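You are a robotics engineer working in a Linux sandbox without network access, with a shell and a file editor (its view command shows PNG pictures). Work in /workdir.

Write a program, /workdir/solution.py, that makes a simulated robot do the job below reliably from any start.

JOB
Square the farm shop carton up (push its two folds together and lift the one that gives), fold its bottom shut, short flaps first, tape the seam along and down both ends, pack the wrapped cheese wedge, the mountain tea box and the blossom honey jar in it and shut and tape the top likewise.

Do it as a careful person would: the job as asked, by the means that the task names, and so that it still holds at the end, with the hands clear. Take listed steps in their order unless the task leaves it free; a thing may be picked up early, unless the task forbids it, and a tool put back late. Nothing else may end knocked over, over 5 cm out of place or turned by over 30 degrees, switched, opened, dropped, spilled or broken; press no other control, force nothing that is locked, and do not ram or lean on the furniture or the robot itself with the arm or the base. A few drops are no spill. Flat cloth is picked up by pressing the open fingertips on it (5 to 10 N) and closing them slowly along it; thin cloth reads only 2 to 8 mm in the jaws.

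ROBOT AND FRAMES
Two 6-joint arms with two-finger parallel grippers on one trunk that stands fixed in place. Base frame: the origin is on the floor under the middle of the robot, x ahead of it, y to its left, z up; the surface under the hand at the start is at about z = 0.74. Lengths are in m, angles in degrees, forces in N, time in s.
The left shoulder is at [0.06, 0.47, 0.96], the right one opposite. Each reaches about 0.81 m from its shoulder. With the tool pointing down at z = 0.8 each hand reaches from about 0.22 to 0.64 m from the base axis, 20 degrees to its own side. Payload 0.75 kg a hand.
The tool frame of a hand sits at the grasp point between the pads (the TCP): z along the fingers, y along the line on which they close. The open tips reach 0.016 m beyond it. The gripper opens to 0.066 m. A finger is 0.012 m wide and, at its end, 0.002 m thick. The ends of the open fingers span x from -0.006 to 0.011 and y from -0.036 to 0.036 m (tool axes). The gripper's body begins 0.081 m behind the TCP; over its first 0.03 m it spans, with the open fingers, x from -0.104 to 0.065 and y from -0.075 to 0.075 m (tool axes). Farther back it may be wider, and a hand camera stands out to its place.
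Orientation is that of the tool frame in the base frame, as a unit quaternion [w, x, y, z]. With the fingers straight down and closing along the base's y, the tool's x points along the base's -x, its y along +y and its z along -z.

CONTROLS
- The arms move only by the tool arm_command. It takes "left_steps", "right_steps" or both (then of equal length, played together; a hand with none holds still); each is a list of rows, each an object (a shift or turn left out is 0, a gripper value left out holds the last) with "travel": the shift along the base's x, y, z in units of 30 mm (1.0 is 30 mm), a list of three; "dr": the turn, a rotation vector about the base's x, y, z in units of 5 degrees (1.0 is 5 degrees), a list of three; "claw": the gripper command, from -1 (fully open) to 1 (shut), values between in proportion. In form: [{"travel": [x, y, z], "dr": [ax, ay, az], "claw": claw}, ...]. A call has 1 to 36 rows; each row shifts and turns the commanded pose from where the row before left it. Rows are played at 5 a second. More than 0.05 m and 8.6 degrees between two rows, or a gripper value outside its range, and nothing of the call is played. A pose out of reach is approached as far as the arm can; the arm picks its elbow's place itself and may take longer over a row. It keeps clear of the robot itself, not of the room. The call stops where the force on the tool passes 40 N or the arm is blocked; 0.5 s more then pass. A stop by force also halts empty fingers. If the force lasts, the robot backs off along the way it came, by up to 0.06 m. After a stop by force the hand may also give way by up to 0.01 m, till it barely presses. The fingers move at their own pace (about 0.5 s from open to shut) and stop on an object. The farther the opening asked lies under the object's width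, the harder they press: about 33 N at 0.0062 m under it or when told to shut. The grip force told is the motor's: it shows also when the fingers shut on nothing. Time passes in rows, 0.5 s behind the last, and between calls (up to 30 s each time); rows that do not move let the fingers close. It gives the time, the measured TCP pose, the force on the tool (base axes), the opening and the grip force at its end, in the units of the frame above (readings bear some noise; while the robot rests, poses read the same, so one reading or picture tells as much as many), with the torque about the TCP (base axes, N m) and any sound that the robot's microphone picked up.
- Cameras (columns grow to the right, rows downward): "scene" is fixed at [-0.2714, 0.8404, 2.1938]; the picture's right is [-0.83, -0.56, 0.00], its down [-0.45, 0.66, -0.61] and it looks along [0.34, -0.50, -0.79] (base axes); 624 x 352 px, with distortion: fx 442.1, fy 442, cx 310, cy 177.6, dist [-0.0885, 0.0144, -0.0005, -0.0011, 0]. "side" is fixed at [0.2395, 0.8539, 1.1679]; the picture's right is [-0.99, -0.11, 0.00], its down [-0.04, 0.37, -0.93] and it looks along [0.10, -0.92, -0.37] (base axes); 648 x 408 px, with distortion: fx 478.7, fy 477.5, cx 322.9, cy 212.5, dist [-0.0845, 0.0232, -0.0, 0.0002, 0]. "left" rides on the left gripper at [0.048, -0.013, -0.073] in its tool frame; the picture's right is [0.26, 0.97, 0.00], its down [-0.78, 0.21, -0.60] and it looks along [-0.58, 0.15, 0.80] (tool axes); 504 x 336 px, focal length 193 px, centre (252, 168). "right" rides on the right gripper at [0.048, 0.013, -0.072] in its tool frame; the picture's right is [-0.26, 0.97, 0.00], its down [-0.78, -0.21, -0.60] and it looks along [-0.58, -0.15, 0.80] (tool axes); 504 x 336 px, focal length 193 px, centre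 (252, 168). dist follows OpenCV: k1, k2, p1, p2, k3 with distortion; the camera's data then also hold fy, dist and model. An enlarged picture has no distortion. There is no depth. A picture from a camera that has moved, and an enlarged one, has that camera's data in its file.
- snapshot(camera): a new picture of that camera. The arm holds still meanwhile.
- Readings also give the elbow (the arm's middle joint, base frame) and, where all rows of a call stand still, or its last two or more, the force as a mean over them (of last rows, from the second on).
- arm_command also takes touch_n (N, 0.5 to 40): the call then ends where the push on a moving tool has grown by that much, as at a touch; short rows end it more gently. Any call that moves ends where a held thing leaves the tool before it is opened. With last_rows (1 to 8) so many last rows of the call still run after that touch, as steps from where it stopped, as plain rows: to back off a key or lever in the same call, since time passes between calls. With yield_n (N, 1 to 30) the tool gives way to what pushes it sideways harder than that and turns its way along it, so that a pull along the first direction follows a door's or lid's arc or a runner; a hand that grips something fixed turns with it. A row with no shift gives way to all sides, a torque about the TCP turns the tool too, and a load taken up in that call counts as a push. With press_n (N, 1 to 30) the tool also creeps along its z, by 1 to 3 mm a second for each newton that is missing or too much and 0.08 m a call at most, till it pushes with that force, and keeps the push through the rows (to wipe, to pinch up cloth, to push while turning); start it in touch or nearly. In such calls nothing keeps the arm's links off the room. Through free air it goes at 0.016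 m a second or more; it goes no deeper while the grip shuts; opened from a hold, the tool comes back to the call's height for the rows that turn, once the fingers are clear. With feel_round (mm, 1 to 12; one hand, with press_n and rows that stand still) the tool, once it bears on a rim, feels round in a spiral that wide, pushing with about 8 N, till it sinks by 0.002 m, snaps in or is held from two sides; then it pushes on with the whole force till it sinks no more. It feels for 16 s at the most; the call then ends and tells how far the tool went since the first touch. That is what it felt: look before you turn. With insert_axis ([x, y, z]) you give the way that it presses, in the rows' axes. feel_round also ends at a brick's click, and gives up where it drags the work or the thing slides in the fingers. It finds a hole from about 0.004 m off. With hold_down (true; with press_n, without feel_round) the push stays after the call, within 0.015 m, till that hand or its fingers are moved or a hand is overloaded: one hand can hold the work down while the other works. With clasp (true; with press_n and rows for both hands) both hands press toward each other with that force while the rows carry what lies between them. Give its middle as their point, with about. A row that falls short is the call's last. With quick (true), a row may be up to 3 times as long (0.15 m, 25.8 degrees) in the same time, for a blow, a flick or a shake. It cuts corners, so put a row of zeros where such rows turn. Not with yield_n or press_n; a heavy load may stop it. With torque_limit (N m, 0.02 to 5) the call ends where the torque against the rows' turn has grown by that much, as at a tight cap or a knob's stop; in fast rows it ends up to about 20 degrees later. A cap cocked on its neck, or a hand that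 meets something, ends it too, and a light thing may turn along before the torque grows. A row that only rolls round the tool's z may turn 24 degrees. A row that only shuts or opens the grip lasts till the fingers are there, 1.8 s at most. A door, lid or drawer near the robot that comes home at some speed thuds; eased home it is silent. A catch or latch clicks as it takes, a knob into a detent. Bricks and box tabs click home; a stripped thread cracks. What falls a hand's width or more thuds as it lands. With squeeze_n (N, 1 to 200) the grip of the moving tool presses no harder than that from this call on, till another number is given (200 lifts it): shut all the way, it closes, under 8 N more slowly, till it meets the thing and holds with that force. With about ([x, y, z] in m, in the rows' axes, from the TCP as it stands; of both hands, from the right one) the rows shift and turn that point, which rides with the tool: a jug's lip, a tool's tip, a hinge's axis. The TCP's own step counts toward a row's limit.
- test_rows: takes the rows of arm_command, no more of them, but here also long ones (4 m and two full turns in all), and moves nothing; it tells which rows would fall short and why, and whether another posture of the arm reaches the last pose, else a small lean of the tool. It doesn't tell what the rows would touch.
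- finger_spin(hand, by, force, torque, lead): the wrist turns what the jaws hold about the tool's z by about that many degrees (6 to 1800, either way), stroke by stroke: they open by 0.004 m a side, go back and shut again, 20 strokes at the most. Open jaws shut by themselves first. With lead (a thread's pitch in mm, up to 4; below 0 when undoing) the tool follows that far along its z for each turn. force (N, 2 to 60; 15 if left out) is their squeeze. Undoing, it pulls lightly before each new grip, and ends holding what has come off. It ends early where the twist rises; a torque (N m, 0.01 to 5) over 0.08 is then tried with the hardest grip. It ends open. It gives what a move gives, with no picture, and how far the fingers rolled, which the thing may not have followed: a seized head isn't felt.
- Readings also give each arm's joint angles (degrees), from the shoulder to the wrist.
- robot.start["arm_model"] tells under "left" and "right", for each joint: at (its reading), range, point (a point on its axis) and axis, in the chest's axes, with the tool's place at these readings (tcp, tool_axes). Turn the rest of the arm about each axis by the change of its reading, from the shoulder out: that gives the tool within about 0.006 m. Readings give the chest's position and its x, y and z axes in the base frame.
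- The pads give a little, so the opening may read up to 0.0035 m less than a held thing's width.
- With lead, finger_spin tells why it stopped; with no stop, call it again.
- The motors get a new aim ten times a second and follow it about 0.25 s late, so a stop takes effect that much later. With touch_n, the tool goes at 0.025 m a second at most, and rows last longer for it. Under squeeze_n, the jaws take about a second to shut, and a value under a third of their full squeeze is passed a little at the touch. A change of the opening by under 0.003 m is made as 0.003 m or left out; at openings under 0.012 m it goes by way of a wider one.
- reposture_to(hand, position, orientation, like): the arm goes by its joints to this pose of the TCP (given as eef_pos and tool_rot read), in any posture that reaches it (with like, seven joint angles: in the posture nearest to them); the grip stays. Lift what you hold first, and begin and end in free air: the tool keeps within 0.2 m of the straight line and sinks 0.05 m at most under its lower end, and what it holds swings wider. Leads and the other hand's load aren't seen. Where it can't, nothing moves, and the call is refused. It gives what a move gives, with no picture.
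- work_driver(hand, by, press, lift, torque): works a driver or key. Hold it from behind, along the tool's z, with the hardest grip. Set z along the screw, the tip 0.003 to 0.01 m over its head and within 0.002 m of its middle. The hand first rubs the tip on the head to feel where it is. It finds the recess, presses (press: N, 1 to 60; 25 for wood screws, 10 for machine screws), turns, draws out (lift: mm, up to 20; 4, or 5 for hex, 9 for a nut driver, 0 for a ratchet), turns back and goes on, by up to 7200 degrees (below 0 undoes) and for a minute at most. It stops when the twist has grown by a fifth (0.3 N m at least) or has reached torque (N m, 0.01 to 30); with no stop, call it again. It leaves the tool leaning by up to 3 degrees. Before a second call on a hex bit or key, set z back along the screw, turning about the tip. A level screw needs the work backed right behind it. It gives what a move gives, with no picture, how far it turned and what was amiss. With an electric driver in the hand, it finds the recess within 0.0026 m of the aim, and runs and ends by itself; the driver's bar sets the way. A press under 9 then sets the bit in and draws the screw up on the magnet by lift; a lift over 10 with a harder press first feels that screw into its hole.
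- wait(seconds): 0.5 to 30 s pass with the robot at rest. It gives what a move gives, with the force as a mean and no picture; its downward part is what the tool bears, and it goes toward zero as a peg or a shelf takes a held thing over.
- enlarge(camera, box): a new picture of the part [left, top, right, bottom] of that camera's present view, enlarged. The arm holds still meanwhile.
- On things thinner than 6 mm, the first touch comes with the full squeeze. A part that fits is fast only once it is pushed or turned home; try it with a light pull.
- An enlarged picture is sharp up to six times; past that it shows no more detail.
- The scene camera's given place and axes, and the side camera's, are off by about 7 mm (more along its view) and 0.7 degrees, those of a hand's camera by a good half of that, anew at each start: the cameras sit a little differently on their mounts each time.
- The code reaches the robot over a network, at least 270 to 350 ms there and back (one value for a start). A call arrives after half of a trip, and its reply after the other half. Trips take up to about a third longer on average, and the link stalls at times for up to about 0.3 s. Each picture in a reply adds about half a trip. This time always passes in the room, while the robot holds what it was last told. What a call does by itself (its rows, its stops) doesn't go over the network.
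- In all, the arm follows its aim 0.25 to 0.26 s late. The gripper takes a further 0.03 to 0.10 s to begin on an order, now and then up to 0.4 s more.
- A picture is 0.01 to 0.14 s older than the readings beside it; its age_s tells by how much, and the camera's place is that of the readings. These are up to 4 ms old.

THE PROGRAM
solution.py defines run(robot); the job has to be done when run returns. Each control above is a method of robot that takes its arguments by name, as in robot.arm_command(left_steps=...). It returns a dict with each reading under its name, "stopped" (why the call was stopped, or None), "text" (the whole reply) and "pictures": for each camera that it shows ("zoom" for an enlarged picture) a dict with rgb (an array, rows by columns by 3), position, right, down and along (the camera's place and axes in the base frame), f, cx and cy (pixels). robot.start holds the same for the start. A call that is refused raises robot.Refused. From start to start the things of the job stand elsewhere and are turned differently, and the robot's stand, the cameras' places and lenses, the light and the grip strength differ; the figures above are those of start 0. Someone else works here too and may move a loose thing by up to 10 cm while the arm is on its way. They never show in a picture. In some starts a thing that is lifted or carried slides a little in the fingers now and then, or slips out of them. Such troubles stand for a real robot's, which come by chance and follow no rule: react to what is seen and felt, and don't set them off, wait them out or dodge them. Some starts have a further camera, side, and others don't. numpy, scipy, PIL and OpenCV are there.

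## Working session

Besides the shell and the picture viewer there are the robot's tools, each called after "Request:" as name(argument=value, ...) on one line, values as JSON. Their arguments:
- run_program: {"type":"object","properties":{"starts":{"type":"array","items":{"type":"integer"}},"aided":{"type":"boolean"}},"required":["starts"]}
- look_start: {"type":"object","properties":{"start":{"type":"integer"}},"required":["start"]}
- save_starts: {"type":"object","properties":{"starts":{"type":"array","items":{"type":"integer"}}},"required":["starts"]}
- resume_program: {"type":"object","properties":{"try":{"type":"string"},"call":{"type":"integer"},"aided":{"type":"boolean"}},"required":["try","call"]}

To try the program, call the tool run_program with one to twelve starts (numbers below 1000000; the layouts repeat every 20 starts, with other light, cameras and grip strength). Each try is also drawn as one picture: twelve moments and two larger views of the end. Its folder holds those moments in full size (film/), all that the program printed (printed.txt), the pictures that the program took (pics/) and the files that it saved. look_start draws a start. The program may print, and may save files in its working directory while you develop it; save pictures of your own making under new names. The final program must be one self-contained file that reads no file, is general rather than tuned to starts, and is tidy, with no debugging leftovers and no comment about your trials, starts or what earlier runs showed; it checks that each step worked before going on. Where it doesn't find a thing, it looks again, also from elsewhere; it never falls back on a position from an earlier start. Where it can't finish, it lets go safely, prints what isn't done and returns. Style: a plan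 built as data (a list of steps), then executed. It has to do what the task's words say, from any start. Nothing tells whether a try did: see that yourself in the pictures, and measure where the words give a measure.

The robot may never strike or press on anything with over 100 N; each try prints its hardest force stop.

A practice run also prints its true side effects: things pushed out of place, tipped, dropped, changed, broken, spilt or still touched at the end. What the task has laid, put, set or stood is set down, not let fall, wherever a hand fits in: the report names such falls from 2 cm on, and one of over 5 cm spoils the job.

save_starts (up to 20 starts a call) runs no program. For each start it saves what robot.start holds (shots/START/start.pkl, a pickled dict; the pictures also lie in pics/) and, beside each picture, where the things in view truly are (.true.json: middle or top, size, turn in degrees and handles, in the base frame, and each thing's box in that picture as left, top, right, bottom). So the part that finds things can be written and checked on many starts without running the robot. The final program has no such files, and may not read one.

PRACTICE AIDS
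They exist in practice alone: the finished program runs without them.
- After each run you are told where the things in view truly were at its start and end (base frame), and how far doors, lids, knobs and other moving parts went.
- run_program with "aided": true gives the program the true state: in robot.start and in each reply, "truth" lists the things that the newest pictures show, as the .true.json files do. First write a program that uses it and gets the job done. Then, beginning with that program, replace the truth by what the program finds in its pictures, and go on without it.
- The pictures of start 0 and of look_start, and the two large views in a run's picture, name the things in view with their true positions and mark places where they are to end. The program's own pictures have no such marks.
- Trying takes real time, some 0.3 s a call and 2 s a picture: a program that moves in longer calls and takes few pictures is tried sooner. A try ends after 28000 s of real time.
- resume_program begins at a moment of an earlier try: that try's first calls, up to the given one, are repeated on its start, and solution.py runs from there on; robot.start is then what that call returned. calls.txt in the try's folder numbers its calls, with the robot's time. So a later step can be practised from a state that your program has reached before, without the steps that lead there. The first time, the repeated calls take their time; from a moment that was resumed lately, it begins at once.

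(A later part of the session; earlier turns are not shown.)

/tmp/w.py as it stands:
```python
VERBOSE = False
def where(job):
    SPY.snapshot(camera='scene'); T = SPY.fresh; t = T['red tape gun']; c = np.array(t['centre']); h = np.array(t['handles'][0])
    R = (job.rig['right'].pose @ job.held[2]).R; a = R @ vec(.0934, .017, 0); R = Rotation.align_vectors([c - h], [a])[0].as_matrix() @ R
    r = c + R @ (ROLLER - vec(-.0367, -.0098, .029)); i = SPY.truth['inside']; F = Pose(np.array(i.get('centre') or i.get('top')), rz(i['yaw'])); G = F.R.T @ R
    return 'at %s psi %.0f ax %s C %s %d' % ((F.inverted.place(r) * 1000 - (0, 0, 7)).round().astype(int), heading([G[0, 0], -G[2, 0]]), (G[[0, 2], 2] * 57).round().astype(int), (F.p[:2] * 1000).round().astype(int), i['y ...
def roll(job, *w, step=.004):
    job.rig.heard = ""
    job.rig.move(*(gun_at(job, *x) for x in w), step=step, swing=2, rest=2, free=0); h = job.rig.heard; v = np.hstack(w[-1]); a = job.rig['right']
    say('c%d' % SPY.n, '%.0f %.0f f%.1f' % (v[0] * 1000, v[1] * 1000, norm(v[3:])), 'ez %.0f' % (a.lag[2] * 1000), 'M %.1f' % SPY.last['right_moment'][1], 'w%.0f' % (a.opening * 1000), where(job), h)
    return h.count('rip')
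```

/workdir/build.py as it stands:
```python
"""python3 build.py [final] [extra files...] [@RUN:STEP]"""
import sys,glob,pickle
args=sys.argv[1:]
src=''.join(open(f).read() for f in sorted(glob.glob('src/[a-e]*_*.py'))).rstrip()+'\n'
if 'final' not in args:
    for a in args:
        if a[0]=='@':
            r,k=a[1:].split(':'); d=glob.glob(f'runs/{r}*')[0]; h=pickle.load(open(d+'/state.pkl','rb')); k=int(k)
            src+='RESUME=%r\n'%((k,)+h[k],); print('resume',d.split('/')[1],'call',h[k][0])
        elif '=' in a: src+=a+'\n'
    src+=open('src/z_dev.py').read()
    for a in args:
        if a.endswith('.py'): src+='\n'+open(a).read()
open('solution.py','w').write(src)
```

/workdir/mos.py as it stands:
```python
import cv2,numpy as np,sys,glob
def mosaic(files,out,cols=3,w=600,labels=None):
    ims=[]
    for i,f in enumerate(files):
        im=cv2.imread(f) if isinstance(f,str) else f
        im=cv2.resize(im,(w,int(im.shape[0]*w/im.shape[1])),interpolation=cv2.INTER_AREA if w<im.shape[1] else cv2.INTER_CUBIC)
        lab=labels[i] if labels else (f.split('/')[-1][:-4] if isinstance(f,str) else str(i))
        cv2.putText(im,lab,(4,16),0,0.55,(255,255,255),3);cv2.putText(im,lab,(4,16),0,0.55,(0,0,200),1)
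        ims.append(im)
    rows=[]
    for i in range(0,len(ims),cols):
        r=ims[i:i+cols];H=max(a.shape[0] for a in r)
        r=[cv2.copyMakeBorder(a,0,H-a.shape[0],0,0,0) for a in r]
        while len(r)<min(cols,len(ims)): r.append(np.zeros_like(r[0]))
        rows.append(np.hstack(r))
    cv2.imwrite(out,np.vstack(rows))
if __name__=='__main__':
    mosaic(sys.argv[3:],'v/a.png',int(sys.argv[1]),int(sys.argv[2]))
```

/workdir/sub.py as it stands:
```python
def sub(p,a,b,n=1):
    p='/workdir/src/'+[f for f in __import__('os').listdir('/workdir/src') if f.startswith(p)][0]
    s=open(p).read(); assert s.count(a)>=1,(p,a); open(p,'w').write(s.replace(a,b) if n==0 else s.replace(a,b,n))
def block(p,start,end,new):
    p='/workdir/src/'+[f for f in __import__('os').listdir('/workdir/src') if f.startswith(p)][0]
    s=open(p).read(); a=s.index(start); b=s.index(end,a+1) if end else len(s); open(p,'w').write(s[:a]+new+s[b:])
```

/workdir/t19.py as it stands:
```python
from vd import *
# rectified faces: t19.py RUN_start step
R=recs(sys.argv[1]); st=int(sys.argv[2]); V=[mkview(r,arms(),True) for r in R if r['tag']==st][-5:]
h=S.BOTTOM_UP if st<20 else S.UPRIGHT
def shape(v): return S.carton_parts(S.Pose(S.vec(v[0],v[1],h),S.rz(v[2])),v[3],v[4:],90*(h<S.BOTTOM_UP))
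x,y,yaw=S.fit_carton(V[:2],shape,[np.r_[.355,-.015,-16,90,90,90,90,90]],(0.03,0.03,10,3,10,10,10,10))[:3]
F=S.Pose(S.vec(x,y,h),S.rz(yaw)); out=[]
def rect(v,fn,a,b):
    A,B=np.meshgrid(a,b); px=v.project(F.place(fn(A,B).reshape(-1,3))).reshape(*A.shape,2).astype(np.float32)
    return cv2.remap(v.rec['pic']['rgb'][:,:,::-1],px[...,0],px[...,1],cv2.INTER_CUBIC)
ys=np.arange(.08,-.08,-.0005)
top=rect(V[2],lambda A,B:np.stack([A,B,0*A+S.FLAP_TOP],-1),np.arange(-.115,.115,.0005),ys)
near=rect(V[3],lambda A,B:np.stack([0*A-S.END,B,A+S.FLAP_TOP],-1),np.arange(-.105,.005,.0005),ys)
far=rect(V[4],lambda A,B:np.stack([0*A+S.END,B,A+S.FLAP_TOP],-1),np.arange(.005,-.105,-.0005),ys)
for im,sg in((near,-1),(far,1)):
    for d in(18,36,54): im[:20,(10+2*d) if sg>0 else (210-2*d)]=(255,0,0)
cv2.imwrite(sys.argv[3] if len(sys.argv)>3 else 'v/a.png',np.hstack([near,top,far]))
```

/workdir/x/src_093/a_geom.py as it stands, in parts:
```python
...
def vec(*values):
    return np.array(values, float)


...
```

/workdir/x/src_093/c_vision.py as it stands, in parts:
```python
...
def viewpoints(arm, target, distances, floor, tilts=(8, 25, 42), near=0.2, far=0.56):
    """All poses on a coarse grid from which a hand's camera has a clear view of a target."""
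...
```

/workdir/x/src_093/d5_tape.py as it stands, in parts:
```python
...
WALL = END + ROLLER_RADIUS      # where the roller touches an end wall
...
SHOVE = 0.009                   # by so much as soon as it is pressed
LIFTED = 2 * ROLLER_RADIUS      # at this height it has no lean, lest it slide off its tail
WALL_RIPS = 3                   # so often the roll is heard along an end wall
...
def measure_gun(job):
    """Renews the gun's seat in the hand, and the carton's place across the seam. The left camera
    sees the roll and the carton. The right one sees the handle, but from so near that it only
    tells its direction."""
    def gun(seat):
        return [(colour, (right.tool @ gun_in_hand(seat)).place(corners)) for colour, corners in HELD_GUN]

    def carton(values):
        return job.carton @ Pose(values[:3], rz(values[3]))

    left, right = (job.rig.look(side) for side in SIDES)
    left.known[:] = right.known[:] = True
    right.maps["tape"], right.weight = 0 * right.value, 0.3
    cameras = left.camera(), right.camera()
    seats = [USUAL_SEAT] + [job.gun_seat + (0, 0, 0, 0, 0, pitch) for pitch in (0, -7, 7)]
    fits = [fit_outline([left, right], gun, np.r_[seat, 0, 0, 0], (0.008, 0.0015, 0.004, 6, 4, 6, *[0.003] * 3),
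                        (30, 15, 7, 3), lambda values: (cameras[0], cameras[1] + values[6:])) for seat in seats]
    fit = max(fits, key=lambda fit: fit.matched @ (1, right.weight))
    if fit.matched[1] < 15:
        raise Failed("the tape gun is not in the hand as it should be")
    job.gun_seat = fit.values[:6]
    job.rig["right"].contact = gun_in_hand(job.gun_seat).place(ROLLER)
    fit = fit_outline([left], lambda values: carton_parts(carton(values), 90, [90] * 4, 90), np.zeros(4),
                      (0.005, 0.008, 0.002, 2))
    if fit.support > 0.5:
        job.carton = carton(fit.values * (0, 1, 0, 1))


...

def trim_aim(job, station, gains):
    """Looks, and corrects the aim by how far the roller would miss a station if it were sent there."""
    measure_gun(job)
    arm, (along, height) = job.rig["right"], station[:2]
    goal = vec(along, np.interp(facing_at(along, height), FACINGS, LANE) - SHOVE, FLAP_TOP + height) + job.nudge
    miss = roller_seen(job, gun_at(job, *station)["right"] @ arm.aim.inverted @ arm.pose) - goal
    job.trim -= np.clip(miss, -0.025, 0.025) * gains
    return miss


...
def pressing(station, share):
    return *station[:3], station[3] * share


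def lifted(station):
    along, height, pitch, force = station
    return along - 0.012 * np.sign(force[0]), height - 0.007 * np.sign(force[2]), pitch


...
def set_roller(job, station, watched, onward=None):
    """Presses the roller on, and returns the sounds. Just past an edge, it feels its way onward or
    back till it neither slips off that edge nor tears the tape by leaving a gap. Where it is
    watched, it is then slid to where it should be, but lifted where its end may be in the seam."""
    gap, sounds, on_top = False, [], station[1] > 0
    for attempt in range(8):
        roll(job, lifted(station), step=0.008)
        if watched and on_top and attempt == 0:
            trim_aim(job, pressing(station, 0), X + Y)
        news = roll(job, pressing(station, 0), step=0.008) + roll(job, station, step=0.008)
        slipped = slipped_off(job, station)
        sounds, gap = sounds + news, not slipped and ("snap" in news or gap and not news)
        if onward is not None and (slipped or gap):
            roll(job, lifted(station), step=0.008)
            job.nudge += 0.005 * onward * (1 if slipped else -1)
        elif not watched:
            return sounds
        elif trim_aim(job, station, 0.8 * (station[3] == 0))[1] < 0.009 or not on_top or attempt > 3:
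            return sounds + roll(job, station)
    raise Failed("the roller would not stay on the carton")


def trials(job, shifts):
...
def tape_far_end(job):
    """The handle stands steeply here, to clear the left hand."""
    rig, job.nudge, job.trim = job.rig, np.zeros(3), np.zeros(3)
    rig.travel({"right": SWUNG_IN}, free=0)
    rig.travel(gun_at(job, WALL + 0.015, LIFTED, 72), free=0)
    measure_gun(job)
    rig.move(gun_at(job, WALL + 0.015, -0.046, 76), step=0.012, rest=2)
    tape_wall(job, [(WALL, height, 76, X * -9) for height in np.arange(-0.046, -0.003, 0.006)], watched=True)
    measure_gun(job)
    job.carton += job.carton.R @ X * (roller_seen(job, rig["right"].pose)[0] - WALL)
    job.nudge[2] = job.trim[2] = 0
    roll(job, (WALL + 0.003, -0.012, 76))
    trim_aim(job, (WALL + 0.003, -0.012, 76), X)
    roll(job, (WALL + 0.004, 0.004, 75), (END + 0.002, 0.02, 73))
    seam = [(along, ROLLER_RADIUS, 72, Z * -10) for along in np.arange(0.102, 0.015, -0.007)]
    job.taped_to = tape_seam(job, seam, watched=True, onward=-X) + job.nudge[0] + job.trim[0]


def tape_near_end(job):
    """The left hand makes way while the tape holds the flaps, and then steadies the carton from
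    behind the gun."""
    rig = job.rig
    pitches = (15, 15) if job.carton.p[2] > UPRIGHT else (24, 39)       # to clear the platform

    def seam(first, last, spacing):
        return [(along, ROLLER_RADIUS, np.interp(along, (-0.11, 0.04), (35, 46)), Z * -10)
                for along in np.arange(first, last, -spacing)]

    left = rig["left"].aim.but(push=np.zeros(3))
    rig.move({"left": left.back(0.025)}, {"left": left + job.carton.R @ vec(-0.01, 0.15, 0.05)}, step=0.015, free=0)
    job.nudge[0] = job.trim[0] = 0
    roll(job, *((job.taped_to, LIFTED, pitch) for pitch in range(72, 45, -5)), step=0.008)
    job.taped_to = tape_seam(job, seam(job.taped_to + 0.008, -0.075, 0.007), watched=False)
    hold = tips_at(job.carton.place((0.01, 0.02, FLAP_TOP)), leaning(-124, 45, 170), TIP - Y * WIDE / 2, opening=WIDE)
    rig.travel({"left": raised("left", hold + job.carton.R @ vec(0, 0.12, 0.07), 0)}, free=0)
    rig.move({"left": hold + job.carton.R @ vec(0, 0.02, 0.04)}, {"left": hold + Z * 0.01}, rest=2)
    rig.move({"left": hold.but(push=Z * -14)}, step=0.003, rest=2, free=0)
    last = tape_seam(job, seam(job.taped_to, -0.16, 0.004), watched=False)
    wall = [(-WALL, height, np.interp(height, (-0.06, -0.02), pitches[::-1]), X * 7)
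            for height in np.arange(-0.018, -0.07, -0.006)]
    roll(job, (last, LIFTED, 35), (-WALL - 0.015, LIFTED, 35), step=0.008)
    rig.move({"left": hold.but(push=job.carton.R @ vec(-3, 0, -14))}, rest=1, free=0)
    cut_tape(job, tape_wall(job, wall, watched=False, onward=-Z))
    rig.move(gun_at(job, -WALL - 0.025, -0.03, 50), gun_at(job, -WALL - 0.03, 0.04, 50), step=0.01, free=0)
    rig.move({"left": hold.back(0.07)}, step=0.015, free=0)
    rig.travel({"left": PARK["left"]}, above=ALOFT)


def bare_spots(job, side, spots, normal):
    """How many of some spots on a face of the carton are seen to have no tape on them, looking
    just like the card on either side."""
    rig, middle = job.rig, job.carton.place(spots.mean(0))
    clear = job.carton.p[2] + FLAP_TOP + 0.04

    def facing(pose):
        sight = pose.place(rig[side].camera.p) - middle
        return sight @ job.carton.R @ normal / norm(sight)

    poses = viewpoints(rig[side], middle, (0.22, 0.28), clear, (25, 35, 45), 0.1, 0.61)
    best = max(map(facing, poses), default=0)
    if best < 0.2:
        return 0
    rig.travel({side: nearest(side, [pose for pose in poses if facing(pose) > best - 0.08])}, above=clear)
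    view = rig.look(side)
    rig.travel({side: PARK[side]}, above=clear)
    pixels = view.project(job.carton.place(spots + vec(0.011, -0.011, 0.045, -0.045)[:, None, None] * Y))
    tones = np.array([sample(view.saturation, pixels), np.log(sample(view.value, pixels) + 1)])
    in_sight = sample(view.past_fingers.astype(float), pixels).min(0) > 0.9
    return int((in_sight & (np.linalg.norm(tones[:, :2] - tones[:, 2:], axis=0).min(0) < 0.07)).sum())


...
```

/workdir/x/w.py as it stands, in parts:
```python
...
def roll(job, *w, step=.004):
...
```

```bash
cd /workdir; cat src/c_vision.py
```

```text
# ---------------------------------------------------------------------------------------------
# Seeing: pictures, and fitting a thing's outline to them
# ---------------------------------------------------------------------------------------------

COLOURS = {     # ranges of hue (degrees) and saturation
    "card": ((24, 39), (0.23, 0.58)),
    "yellow": ((38.5, 70), (0.2, 0.64)),
    "gold": ((33.5, 58), (0.55, 1)),
    "green": ((85, 175), (0.13, 1)),
    "red": ((-15, 14), (0.42, 1)),
    "tape": ((17, 37), (0.57, 1))}
LABELLED = ("yellow", "green")          # things of these colours bear white print
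PLATFORM = block([-0.2, 0.19], [-0.66, 0.66], [0.79, 0.835])


class View:
    """A picture from a hand camera, with its colours made neutral and the robot masked out."""

    def __init__(self, arm, picture):
        self.arm, self.joints, self.tool = arm, arm.joints, arm.pose
        self.on_hand = mounting(arm, picture)
        self.focal, self.centre = picture["f"], vec(picture["cx"], picture["cy"]) - 0.5
        rgb = cv2.GaussianBlur(picture["rgb"].astype(np.float32), (0, 0), 0.6) + 1
        tints = (rgb / rgb.mean(2, keepdims=True))[(rgb.min(2) > 50) & (rgb.max(2) < 235)][::7]
        cast = np.ones(3)
        for within in (0.2, 0.1, 0.05):
            cast = np.median(np.r_[[cast], tints[np.abs(tints - cast).max(1) < within]], axis=0)
        rgb = (rgb / cast).astype(np.float32)
        hue, self.saturation, self.value = cv2.split(cv2.cvtColor(rgb, cv2.COLOR_RGB2HSV))
        self.hue, self.chroma = wrap(hue), rgb - rgb.mean(2, keepdims=True)
        finger = np.r_[block([-0.006, 0.011], [-0.003, 0.005], [0.018]),
                       block([-0.028, 0.028], [0.003, 0.029], [-0.045])] + Y * arm.opening / 2
        self.past_fingers = ~self.cover([self.tool.place(finger), self.tool.place(finger * (1, -1, 1))])
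        self.known = self.past_fingers & ~self.cover([PLATFORM]) & (self.value > 35)
        self.maps, self.weight = {}, 1

    def camera(self, errors=None):
        """The camera's true pose, by the arm's known errors or by trial ones."""
        errors = self.arm.errors if errors is None else errors
        tool = true_pose(self.arm.side, self.joints, errors)
        return Pose(tool.place(self.on_hand.p + errors[CAMERA_SHIFT]),
                    tool.R @ turn(errors[CAMERA_TURN]) @ self.on_hand.R)

    def project(self, points, camera=None):
        camera = camera or self.camera()
        local = (points - camera.p) @ camera.R
        return self.centre + self.focal * local[..., :2] / np.maximum(local[..., 2:], 0.005)

    def on_level(self, pixel, height):
        """The point at a given height that a pixel shows."""
        camera = self.camera()
        ray = camera.R @ np.r_[(pixel - self.centre) / self.focal, 1]
        return camera.p + ray * (height - camera.p[2]) / min(ray[2], -0.01)

    def cover(self, solids, camera=None):
        """The pixels that convex solids cover."""
        camera = camera or self.camera()
        mask = np.zeros(self.value.shape, np.uint8)
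        for corners in solids:
            depth = (corners - camera.p) @ camera.R[:, 2] - 0.005
            cuts = [a + (b - a) * da / (da - db) for a, da in zip(corners[depth > 0], depth[depth > 0])
                    for b, db in zip(corners[depth <= 0], depth[depth <= 0])]
            if depth.max() > 0:
                pixels = self.project(np.array([*corners[depth > 0], *cuts]), camera)
                cv2.fillConvexPoly(mask, cv2.convexHull(np.int32(pixels * 4)), 1, shift=2)
        return mask > 0

    def with_glare(self, mask):
        """Adds the small bright patches that border on a mask, since bare metal mirrors the lamps."""
        least = np.where(self.hue > 33, max(195, 1.2 * np.median(self.value)), 228)
        _, patches = cv2.connectedComponents(cv2.medianBlur(((self.value > least) & ~mask).astype(np.uint8), 3))
        near = cv2.dilate(mask.astype(np.uint8), np.ones((7, 7)))
        sizes, borders = np.bincount(patches.ravel()), np.bincount(patches.ravel(), near.ravel())
        glare = ((borders > 0.5 * np.sqrt(sizes)) & (sizes < 3500))[patches]
        return cv2.morphologyEx((mask | glare).astype(np.uint8), cv2.MORPH_CLOSE, np.ones((3, 3))) > 0

    def evidence(self, colour):
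        """For each pixel 1 where it has the colour, -1 where it has not and 0 where it is hidden."""
        if colour not in self.maps:
            hues, saturations = COLOURS[colour]
            mask = ((hues[0] < self.hue) & (self.hue < hues[1]) & (self.value > (25 if colour == "red" else 42))
                    & (saturations[0] < self.saturation) & (self.saturation <= saturations[1]))
            mask = cv2.medianBlur(mask.astype(np.uint8), 3) > 0
            if colour == "gold":
                mask = self.with_glare(mask)
            if colour in LABELLED:
                mask = binary_fill_holes(mask)
            telling = (self.value > 65 * (colour != "red")) & ((self.value < 240) | (colour not in LABELLED))
            self.maps[colour] = np.where(mask, 1, -1 * telling).astype(np.float32) * self.known
        return self.maps[colour]


def sample(image, pixels):
    return map_coordinates(image, [pixels[..., 1], pixels[..., 0]], order=1)


def outline(view, parts, camera):
    """Points on the outline of convex parts: the two corners that each lies between, its share of
    the way from one to the other, its outward normal in the picture and its part's colour."""
    rows, first = [], 0
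    covers = {colour: view.cover([c for other, c in parts if other == colour], camera).astype(np.float32)
              for colour in {colour for colour, _ in parts}}
    for colour, corners in parts:
        pixels = view.project(corners, camera)
        hull = cv2.convexHull(pixels.astype(np.float32), returnPoints=False)[:, 0]
        ahead = (corners - camera.p) @ camera.R[:, 2] > 0.01
        for a, b in zip(hull, np.roll(hull, -1)):
            side = pixels[b] - pixels[a]
            count = min(int(norm(side) / 6 + 0.7), 60) * (ahead[a] and ahead[b])
            rows += [(first + a, first + b, (k + 0.5) / count, side[1] / norm(side), -side[0] / norm(side),
                      list(COLOURS).index(colour)) for k in range(count)]
        first += len(corners)
    rows = np.array(rows).reshape(-1, 6)
    beyond = view.project(points_of(rows, parts), camera) + 3 * rows[:, 3:5]
    for colour, cover in covers.items():
        rows[(rows[:, 5] == list(COLOURS).index(colour)) & (sample(cover, beyond) > 0.5), 5] = -1
    return rows[rows[:, 5] >= 0]


def points_of(rows, parts):
    corners = np.concatenate([corners for _, corners in parts])
    a, b, share = corners[rows[:, 0].astype(int)], corners[rows[:, 1].astype(int)], rows[:, 2:3]
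    return a + (b - a) * share


def match_edges(view, parts, camera, reach):
    """The outline's points that have an edge of their colour within reach (pixels), where those
    edges lie, and how many points are in plain sight."""
    rows = outline(view, parts, camera)
    pixels, normals = view.project(points_of(rows, parts), camera), rows[:, 3:5]
    steps = np.arange(-reach - 3, reach + 4)
    lines = pixels[:, None] + steps[:, None] * normals[:, None]
    profile = np.zeros(lines.shape[:2])
    for k in np.unique(rows[:, 5]):
        profile[rows[:, 5] == k] = sample(view.evidence(list(COLOURS)[int(k)]), lines[rows[:, 5] == k])
    pairs = (profile[:, 1:] + profile[:, :-1]) / 2
    strength = np.minimum(pairs[:, :-5], -pairs[:, 5:])
    best = (np.minimum(strength, 0.7) - 0.2 * np.abs(steps[3:-3]) / reach).argmax(1)
    found = strength[np.arange(len(rows)), best] > 0.5
    near = steps[3:-3][best, None] + np.arange(-3.5, 3.6, 0.5)
    lines = pixels[:, None] + near[..., None] * normals[:, None]
    tones = np.stack([sample(view.chroma[..., k], lines) for k in range(3)], axis=2)
    change = np.linalg.norm(tones[:, 2:] - tones[:, :-2], axis=2)
    weight = np.maximum(change - 0.5 * change.max(1, keepdims=True, initial=0), 0) + 1e-9
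    edges = pixels + normals * ((weight * near[:, 1:-1]).sum(1) / weight.sum(1))[:, None]
    in_sight = np.abs(profile[:, [reach, -reach - 1]]).min(1) > 0.9
    return rows[found], edges[found], int((in_sight | found).sum())


@dataclass
class Fit:
    values: np.ndarray
    matched: np.ndarray     # by view: points of the outline that lie on an edge
    in_sight: np.ndarray    # by view: points of the outline that are not hidden

    @property
    def support(self):
        return self.matched.sum() / (self.in_sight.sum() + 5)


def fit_outline(views, shape, guess, spread, reaches=(14, 7, 3), cameras=None):
    """Adjusts the values of shape(values), a list of (colour, corners), till its outline lies on
    the views' edges. spread says how far each value is likely to be from its guess."""
    fixed = [view.camera() for view in views]
    cameras = cameras or (lambda _: fixed)
    guess, spread = np.asarray(guess, float), np.asarray(spread, float)

    def misses(scaled):
        values = guess + scaled * spread
        parts = shape(values)
        return [((view.project(points_of(rows, parts), camera) - edges) * rows[:, 3:5]).sum(1)
                for view, camera, (rows, edges, _) in zip(views, cameras(values), matches)]

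    def costs(scaled):
        pixels = np.concatenate(misses(scaled))
        weights = np.repeat([view.weight for view in views], [len(rows) for rows, _, _ in matches])
        return np.r_[weights * pixels / (1 + (pixels / slack) ** 2) ** 0.35, 2 * scaled]

    scaled = np.zeros(len(guess))
    for reach in reaches:
        values, slack = guess + scaled * spread, reach / 3
        parts = shape(values)
        matches = [match_edges(view, parts, camera, reach) for view, camera in zip(views, cameras(values))]
        scaled = least_squares(costs, scaled, max_nfev=5).x
    return Fit(guess + scaled * spread, np.array([(np.abs(m) < 1.5).sum() for m in misses(scaled)]),
               np.array([count for _, _, count in matches]))


def covered(views, parts):
    """The evidence for the parts' colours in all the pixels that they cover."""
    return np.concatenate([view.evidence(colour)[view.cover([c for other, c in parts if other == colour])]
                           for view in views for colour in {colour for colour, _ in parts}])


def overlap(views, parts):
    evidence = covered(views, parts)
    return evidence.sum() / (np.abs(evidence).sum() + 100)


def blobs(view, colour, height):
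    """Where over the table the larger patches of a colour lie, if they are at a given height."""
    _, _, stats, middles = cv2.connectedComponentsWithStats((view.evidence(colour) > 0).astype(np.uint8))
    order = [k for k in np.argsort(-stats[:, 4]) if k and stats[k, 4] > 60]
    spots = [view.on_level(middles[k], height) for k in order]
    return [spot[:2] for spot in spots if 0.15 < spot[0] < 0.8 and -0.9 < spot[1] < 0.55][:5]


# ---------------------------------------------------------------------------------------------
# The things of the job
# ---------------------------------------------------------------------------------------------

LENGTH, WIDTH, FLAP, BOARD = 0.22, 0.15, 0.075, 0.003       # the carton's inner measures
LONG_HINGE, SHORT_HINGE = 0.051, 0.047                      # from its middle along its height
FLAT = 2.3                                                  # its corner's angle while it lies flat
UPRIGHT, BOTTOM_UP = 0.7925, 0.8665                         # its middle's height, on its bottom or on flaps
LYING = np.array([Y, Z, X]).T


def carton_parts(frame, corner, upper=(0, 0, 0, 0), lower=0):
    """The carton's walls and flaps. The frame's x is along its length and z toward the upper flaps,
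    whose angles are given in the order -y, +x, +y, -x; corner is the angle between its walls."""
    across = vec(-cos(corner), sin(corner), 0) * WIDTH / 2
    posts = [s * X * LENGTH / 2 + t * across for s, t in ((-1, -1), (1, -1), (1, 1), (-1, 1))]
    solids = []
    for k, angle in enumerate(upper):
        start, end = posts[k], posts[(k + 1) % 4]
        length, hinge = norm(end - start), (LONG_HINGE, SHORT_HINGE)[k % 2]
        wall = Pose(start, rz(heading(end - start)))
        solids.append(wall.place(block([0, length], [-BOARD, 0], [-hinge, hinge])))
        flap = block([BOARD, length - BOARD], [-BOARD / 2, BOARD / 2], [0, FLAP])
        for end, fold in ((1, angle), (-1, lower)):
            solids.append(wall.place((flap @ rx(fold) + vec(0, -BOARD / 2, hinge)) * (1, 1, end)))
    return [("card", frame.place(solid)) for solid in solids]


def lying_frame(x, y, yaw, corner):
    return Pose(vec(x, y, TABLE + BOARD + sin(corner) * WIDTH / 2), rz(yaw) @ LYING)


def lying_carton(values):
    return carton_parts(lying_frame(*values), values[3])


def table_frame(place):
    return Pose(vec(place[0], place[1], TABLE), rz(place[2]))


@dataclass(eq=False)
class Thing:
    """A rigid thing on the table; its place is its x, y and yaw."""
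    name: str
    parts: list                 # (colour, corners) in its own frame; it is spotted by the first
    turns: range                # the yaws from which it is fitted
    room: np.ndarray            # half its length, half its width, and its height
    grip: np.ndarray = None     # where the TCP holds it, in its own frame
    grip_turns: tuple = None    # the hand's yaws about it
    grip_width: float = None

    def shape(self, place):
        return self.posed(table_frame(place))

    def posed(self, frame):
        return [(colour, frame.place(corners)) for colour, corners in self.parts]

    def footprint(self, place):
        return table_frame(place).place(block(np.linspace(-1, 1, 7), (-1, 0, 1), [0]) * self.room)

    def touches(self, place, points, margin):
        frame = table_frame(place)
        return bool((np.abs((points - frame.p) @ frame.R) < self.room + margin).all(1).any())


CHEESE = Thing("cheese wedge", [("yellow", np.r_[block([-0.0595], [-0.0265, 0.0265], [0, 0.038]),
                                                 block([0.0595], [-0.012, 0.012], [0, 0.038])])],
               range(0, 360, 20), vec(0.06, 0.026, 0.04), vec(-0.008, 0, 0.03), (0, 180), 0.04)
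TEA = Thing("tea box", [("green", block([-0.0545, 0.0545], [-0.0255, 0.0255], [0, 0.039]))],
            range(0, 180, 20), vec(0.055, 0.026, 0.04), vec(0, 0, 0.03), (0, 180), 0.051)
JAR = Thing("honey jar", [("gold", drum(0, 0, 0.021, [0.043, 0.062]))],
            range(1), vec(0.026, 0.026, 0.062), vec(0, 0, 0.05), tuple(range(0, 360, 30)), 0.043)
HANDLE = rounded((-0.192, -0.0575), (-0.039, -0.015), (0.012, 0.046), 0.006)
GUN = Thing("tape gun", [("red", drum(0, 0, 0.0364, [0.053, 0.054])), ("tape", drum(0, 0, 0.0538, [0.004, 0.054])),
                         ("red", HANDLE)],
            range(0, 360, 15), vec(0.19, 0.075, 0.06), vec(-0.0817, -0.027, 0.019), (180, 187, 173, 194), 0.023)
FLAT_CARTON = Thing("flat carton", [(colour, corners - Z * TABLE) for colour, corners in lying_carton((0, 0, 0, FLAT))],
                    range(-90, 90, 15), vec(0.127, 0.187, 0.012))
GOODS = (CHEESE, TEA, JAR)
ROLLER = vec(0.1053, -0.0618, 0.029)    # the middle of the gun's roller, in the gun's frame
ROLLER_RADIUS, ROLLER_HALF = 0.012, 0.025
LOOSE_TAPE = vec(*((x, y, z) for x, y in ((0.048, 0.0244), (0.0946, -0.0672), (0.1, -0.0728), (0.107, -0.0738))
                   for z in (0.005, 0.053)))
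HELD_GUN = [("tape", drum(0, 0, 0.0525, [0.004, 0.054])), ("red", HANDLE), ("tape", LOOSE_TAPE)]


def likely_places(views, thing):
    """Rough places of a thing, by how well it would cover patches of its colour, the best first."""
    colour, corners = thing.parts[0]
    shifts = block(*[(-0.05, 0, 0.05) if thing is FLAT_CARTON else [0]] * 2, [0])
    places = [np.r_[spot, yaw] + shift for spot in blobs(views[0], colour, TABLE + corners[:, 2].mean())
              for shift in shifts for yaw in thing.turns]
    scores = np.array([covered(views, thing.shape(place)).sum() for place in places])
    return [places[k] for k in np.argsort(-scores)[:5] if scores[k] > 0]


def search(views, thing, known=None):
    """The place of a thing as the views show it, or None if its outline has too little support.
    Of yaws that look alike, it gives the one nearest to that of a known place."""
    def shape(values):
        return thing.posed(table_frame(values) + Z * values[3])

    def filled(fit):
        return overlap(views, [part for part in shape(fit.values) if part[0] == thing.parts[0][0]])

    guesses = likely_places(views, thing) + ([] if known is None else [known])
    fits = [fit_outline(views, shape, np.r_[place, 0], (0.05, 0.05, 30, 0.003), (20, 10, 5, 3)) for place in guesses]
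    least = 0.55 if known is None else 0.35
    fits = [fit for fit in fits if fit.support > least and filled(fit) > 0.3 and abs(fit.values[3]) < 0.012]
    if not fits:
        return None
    x, y, yaw, _ = max(fits, key=lambda fit: (3 * fit.matched - fit.in_sight).sum()).values
    near = 0 if known is None else known[2]
    return vec(x, y, near + wrap(yaw - near, thing.turns.stop - thing.turns.start))


def calibrate(rig, views, guess):
    """Finds both arms' errors, and the flat carton's place, from views of that carton."""
    def errors(values, side):
        return values[3:].reshape(2, -1)[list(SIDES).index(side)]

    fit = fit_outline(views, FLAT_CARTON.shape,
                      np.r_[guess, 0 * ERROR_SPREAD, 0 * ERROR_SPREAD],
                      np.r_[0.05, 0.05, 10, ERROR_SPREAD, ERROR_SPREAD], (40, 25, 15, 8, 4, 3, 3),
                      lambda values: [view.camera(errors(values, view.arm.side)) for view in views])
    for side in SIDES:
        rig[side].errors = errors(fit.values, side)
        rig[side].aim = rig[side].pose
    return fit


# ---------------------------------------------------------------------------------------------
# Choosing where to look from
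# ---------------------------------------------------------------------------------------------

GAZE = ry(-16)                          # its z is the middle of what a hand camera sees past the fingers
PARK = {side: Pose(vec(0.3, 0.42 * s, 1.06), rz(-10 * s) @ DOWN, WIDE) for side, s in SIDES.items()}


def looking_at(arm, target, distance, toward, tilt, yaw):
    """The pose in which a hand's camera sees a target along a line that leans toward a heading."""
    sight = leaning(toward, tilt, yaw)
    return tips_at(target - sight[:, 2] * distance, sight @ GAZE.T, arm.camera.p, opening=WIDE)


def viewpoints(arm, target, distances, floor, tilts=(8, 25, 42), near=0.2, far=0.56):
    """All poses on a coarse grid from which a hand's camera has a clear view of a target."""
    poses = []
    for way in itertools.product(distances, range(0, 360, 30), tilts, range(0, 360, 30)):
        pose = looking_at(arm, target, *way)
        points = pose.place(HAND_POINTS)
        if (points[:, 2].min() > floor and points[:, 0].max() < far and pose.place(arm.camera.p)[0] > near
                and reachable(arm.side, pose)):
            poses.append(pose)
    return poses


def nearest(side, poses):
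    """The pose whose posture is nearest to the parked one."""
    parked = inverse(side, PARK[side])
    return min(poses, key=lambda pose: norm(inverse(side, pose) - parked))


def most_varied(arm, poses, count):
    """So many of the poses, starting with the nearest, that their joint angles differ most."""
    joints = np.array([inverse(arm.side, pose) for pose in poses])
    gaps = np.linalg.norm((joints[:, None] - joints) * (1.5, 1.5, 1.5, 1, 1, 0.5), axis=2)
    chosen = [int(np.abs(joints - arm.joints).max(1).argmin())]
    while len(chosen) < count:
        chosen.append(int(gaps[chosen].min(0).argmax()))
    tour = [chosen.pop(0)]
    while chosen:
        tour.append(chosen.pop(gaps[tour[-1], chosen].argmin()))
    return [poses[k] for k in tour]
```

```bash
cd /workdir; i=0; for r in 093_start1 093_start16 093_start17; do for k in 14 28; do python3 t19.py $r $k v/t$i.png; i=$((i+1)); done; done; python3 mos.py 2 640 v/t0.png v/t1.png v/t2.png v/t3.png v/t4.png v/t5.png
```

```text
(no output)
```

View /workdir/v/a.png

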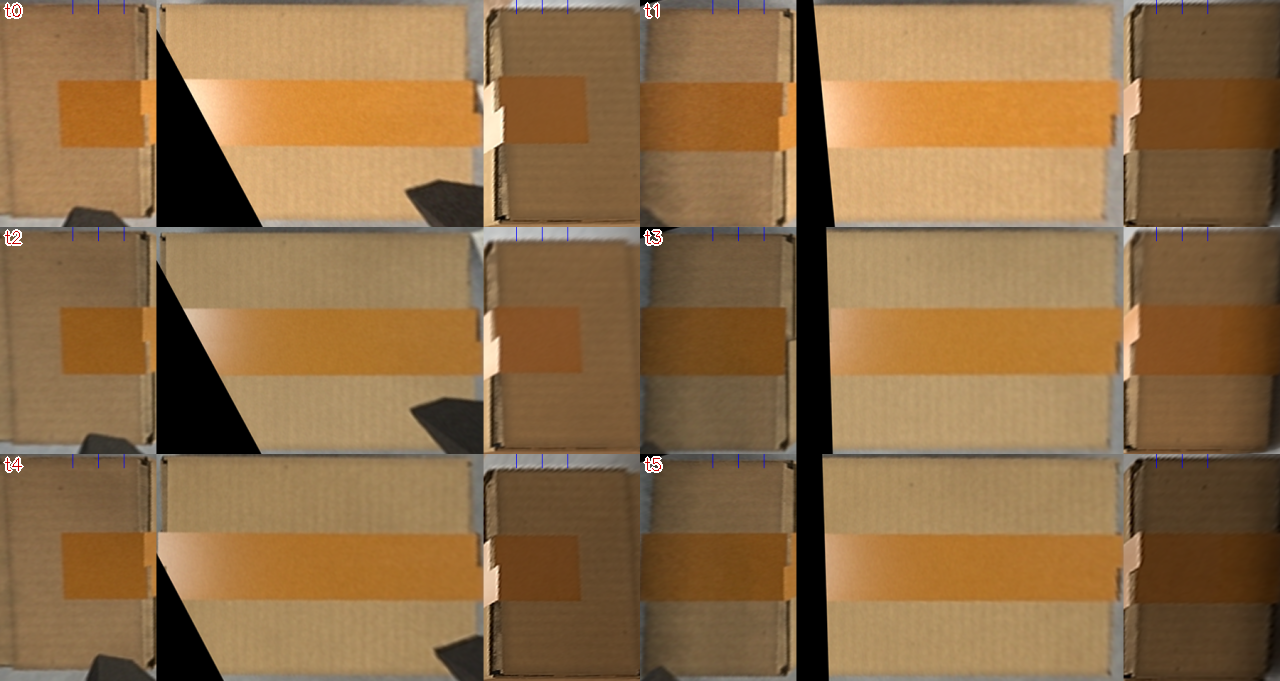

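```bash
cd /workdir; cat > x/e54.py <<'E'
from sub import *
sub('d5','''LIFTED = 2 *''','''HOVER = vec(0.009, 0.007, -0.008)       # how far off its aim the lifted roller is when it lands well
LIFTED = 2 *''')
sub('d5','''def trim_aim(job, station, gains):''','''def trim_aim(job, station, gains, offset=0):''')
sub('d5','''@ arm.aim.inverted @ arm.pose) - goal
''','''@ arm.aim.inverted @ arm.pose) - goal - offset
''')
sub('d5','''            trim_aim(job, pressing(station, 0), X + Y)
''','''            trim_aim(job, lifted(station), 1, HOVER)
''')
sub('d5','''        elif not watched:
            return sounds
        elif trim_aim(job, station, 0.8 * (station[3] == 0))[1] < 0.009 or not on_top or attempt > 3:
            return sounds + roll(job, station)
''','''        elif not watched:
            return sounds
        else:
            along, across, _ = trim_aim(job, station, 0.8 * (station[3] == 0))
            if along > -0.007 and across < 0.009 or not on_top or attempt > 3:
                return sounds + roll(job, station)
''')
sub('d5','''    watched, it is then slid to where it should be, but lifted where its end may be in the seam."""''','''    watched, it is then slid to where it should be, but set down anew where it has skipped a part
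    of the seam or its end may be in it."""''')
sub('d5','''    if fit.matched[1] < 15:
''','''    if fit.matched[1] < 15 or abs(fit.values[4]) > 15:
''')
sub('d5','''    job.nudge[0] = job.trim[0] = 0
''','''    job.nudge[0] = job.trim[0] = job.trim[2] = 0
''')
sub('d5','''    poses = viewpoints(rig[side], middle, (0.22, 0.28), clear,''','''    poses = viewpoints(rig[side], middle, vec(0.22, 0.28) + 0.35 * np.ptp(spots[:, 0]), clear,''')
sub('d5','''    roll(job, (WALL + 0.003, -0.012, 76))
    trim_aim''','''    job.trim[0] -= 0.008
    roll(job, (WALL + 0.003, -0.012, 76))
    trim_aim''')
sub('d5','np.arange(0.102, 0.015, -0.007)','np.arange(0.103, 0.015, -0.007)')
E
PYTHONPATH=. python3 x/e54.py; python3 build.py; python3 dry2.py 13 18 | grep -v "^The carton is\|^calls\|^Not done\|^Could"; python3 build.py x/w.py; cp -r src x/src_097; cat x/w.py | cut -c1-200 | head -30
```

```text
13 cpu 8 clock 1337
   == 5 fold the bottom's !!! c102 ['gap 0.027']
   == 8 fold the bottom's !!! c116 ['gap 0.026']
18 cpu 8 clock 1316
   == 5 fold the bottom's !!! c89 ['gap 0.027']
   == 8 fold the bottom's !!! c103 ['gap 0.026']
def true_gun(job):
    SPY.snapshot(camera='scene'); T = SPY.fresh; t = T.get('red tape gun'); k = true_carton(T, True)
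    if t is None or k is None: return None, None
    c = np.array(t['centre']); h = np.array(t['handles'][0])
    R0 = (job.rig['right'].pose @ gun_in_hand(job.gun_seat)).R; a = R0 @ vec(.0934, .017, 0); R = Rotation.align_vectors([c - h], [a])[0].as_matrix() @ R0
    u = (c - h) / norm(c - h); R = min((turn(u * k) @ R for k in np.arange(-25, 26, .5)), key=lambda Q: abs(np.degrees(np.arccos(Q[2, 2])) - t['tilt']) + .1 * norm(turn_of(Q @ R.T)))
    return Pose(c - R @ vec(-.0367, -.0098, .029), R), Pose(k[0], rz(wrap(heading(k[1][:, 0]), 180)))
I = lambda v: ' '.join('%.0f' % x for x in v)
def rel(G): return '%s p%.0f ax %s' % (I(G.place(ROLLER) * 1000 - (0, 0, 52.5)), heading([G.R[0, 0], -G.R[2, 0]]), I(G.R[[0, 2], 2] * 57))
def where(job):
    G, F = true_gun(job)
    if G is None: return '?'
    job_true[:] = G, F
    return '@%s C %s' % (rel(F.inverted @ G), I([*((F.p - job.carton.p) @ F.R * 1000)[:2], wrap(heading(F.R[:, 0]) - heading(job.carton.R[:, 0]))]))
job_true = []
def _seen(r, job):
    n = SPY.n; g = max(FITS[-5:-1], key=lambda f: f.matched @ (1, .3)); c = FITS[-1]; w = where(job) if globals().get('WHERE', 1) else ''
    say('  see c%d' % n, I(g.values[:6] * ([1000] * 3 + [1] * 3)), '%d/%d %d' % (g.matched[0], g.in_sight[0], g.matched[1]), 'c%.1f' % c.support, '|', rel(job.carton.inverted @ job.rig['right'].pose @
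    if job_true:
        with open('gun.pkl', 'ab') as f: pickle.dump(dict(n=n - 1, gun=(job_true[0].p, job_true[0].R), true_carton=(job_true[1].p, job_true[1].R), carton=(job.carton.p, job.carton.R), seat=g.values[:6
_wrap('measure_gun', _seen)
NROLL = [0]
def roll(job, *w, step=.004):
    global VERBOSE
    job.rig.heard = ""; VERBOSE = False
    job.rig.move(*(gun_at(job, *x) for x in w), step=step, swing=step * 500, rest=2, free=0); VERBOSE = True; h = re.findall('rip|snap', job.rig.heard); v = np.hstack(w[-1]); a = job.rig['right']
    job.stuck |= 'rip' in h and len(w[-1]) > 3
    NROLL[0] = 0 if h or len(w) > 1 else NROLL[0] + 1
    if len(v) > 3 or h:
        short = not h and not (step == .008 and norm(v[3:])) and (NROLL[0] % 4 or globals().get('WHERE', 1) < 2)
```

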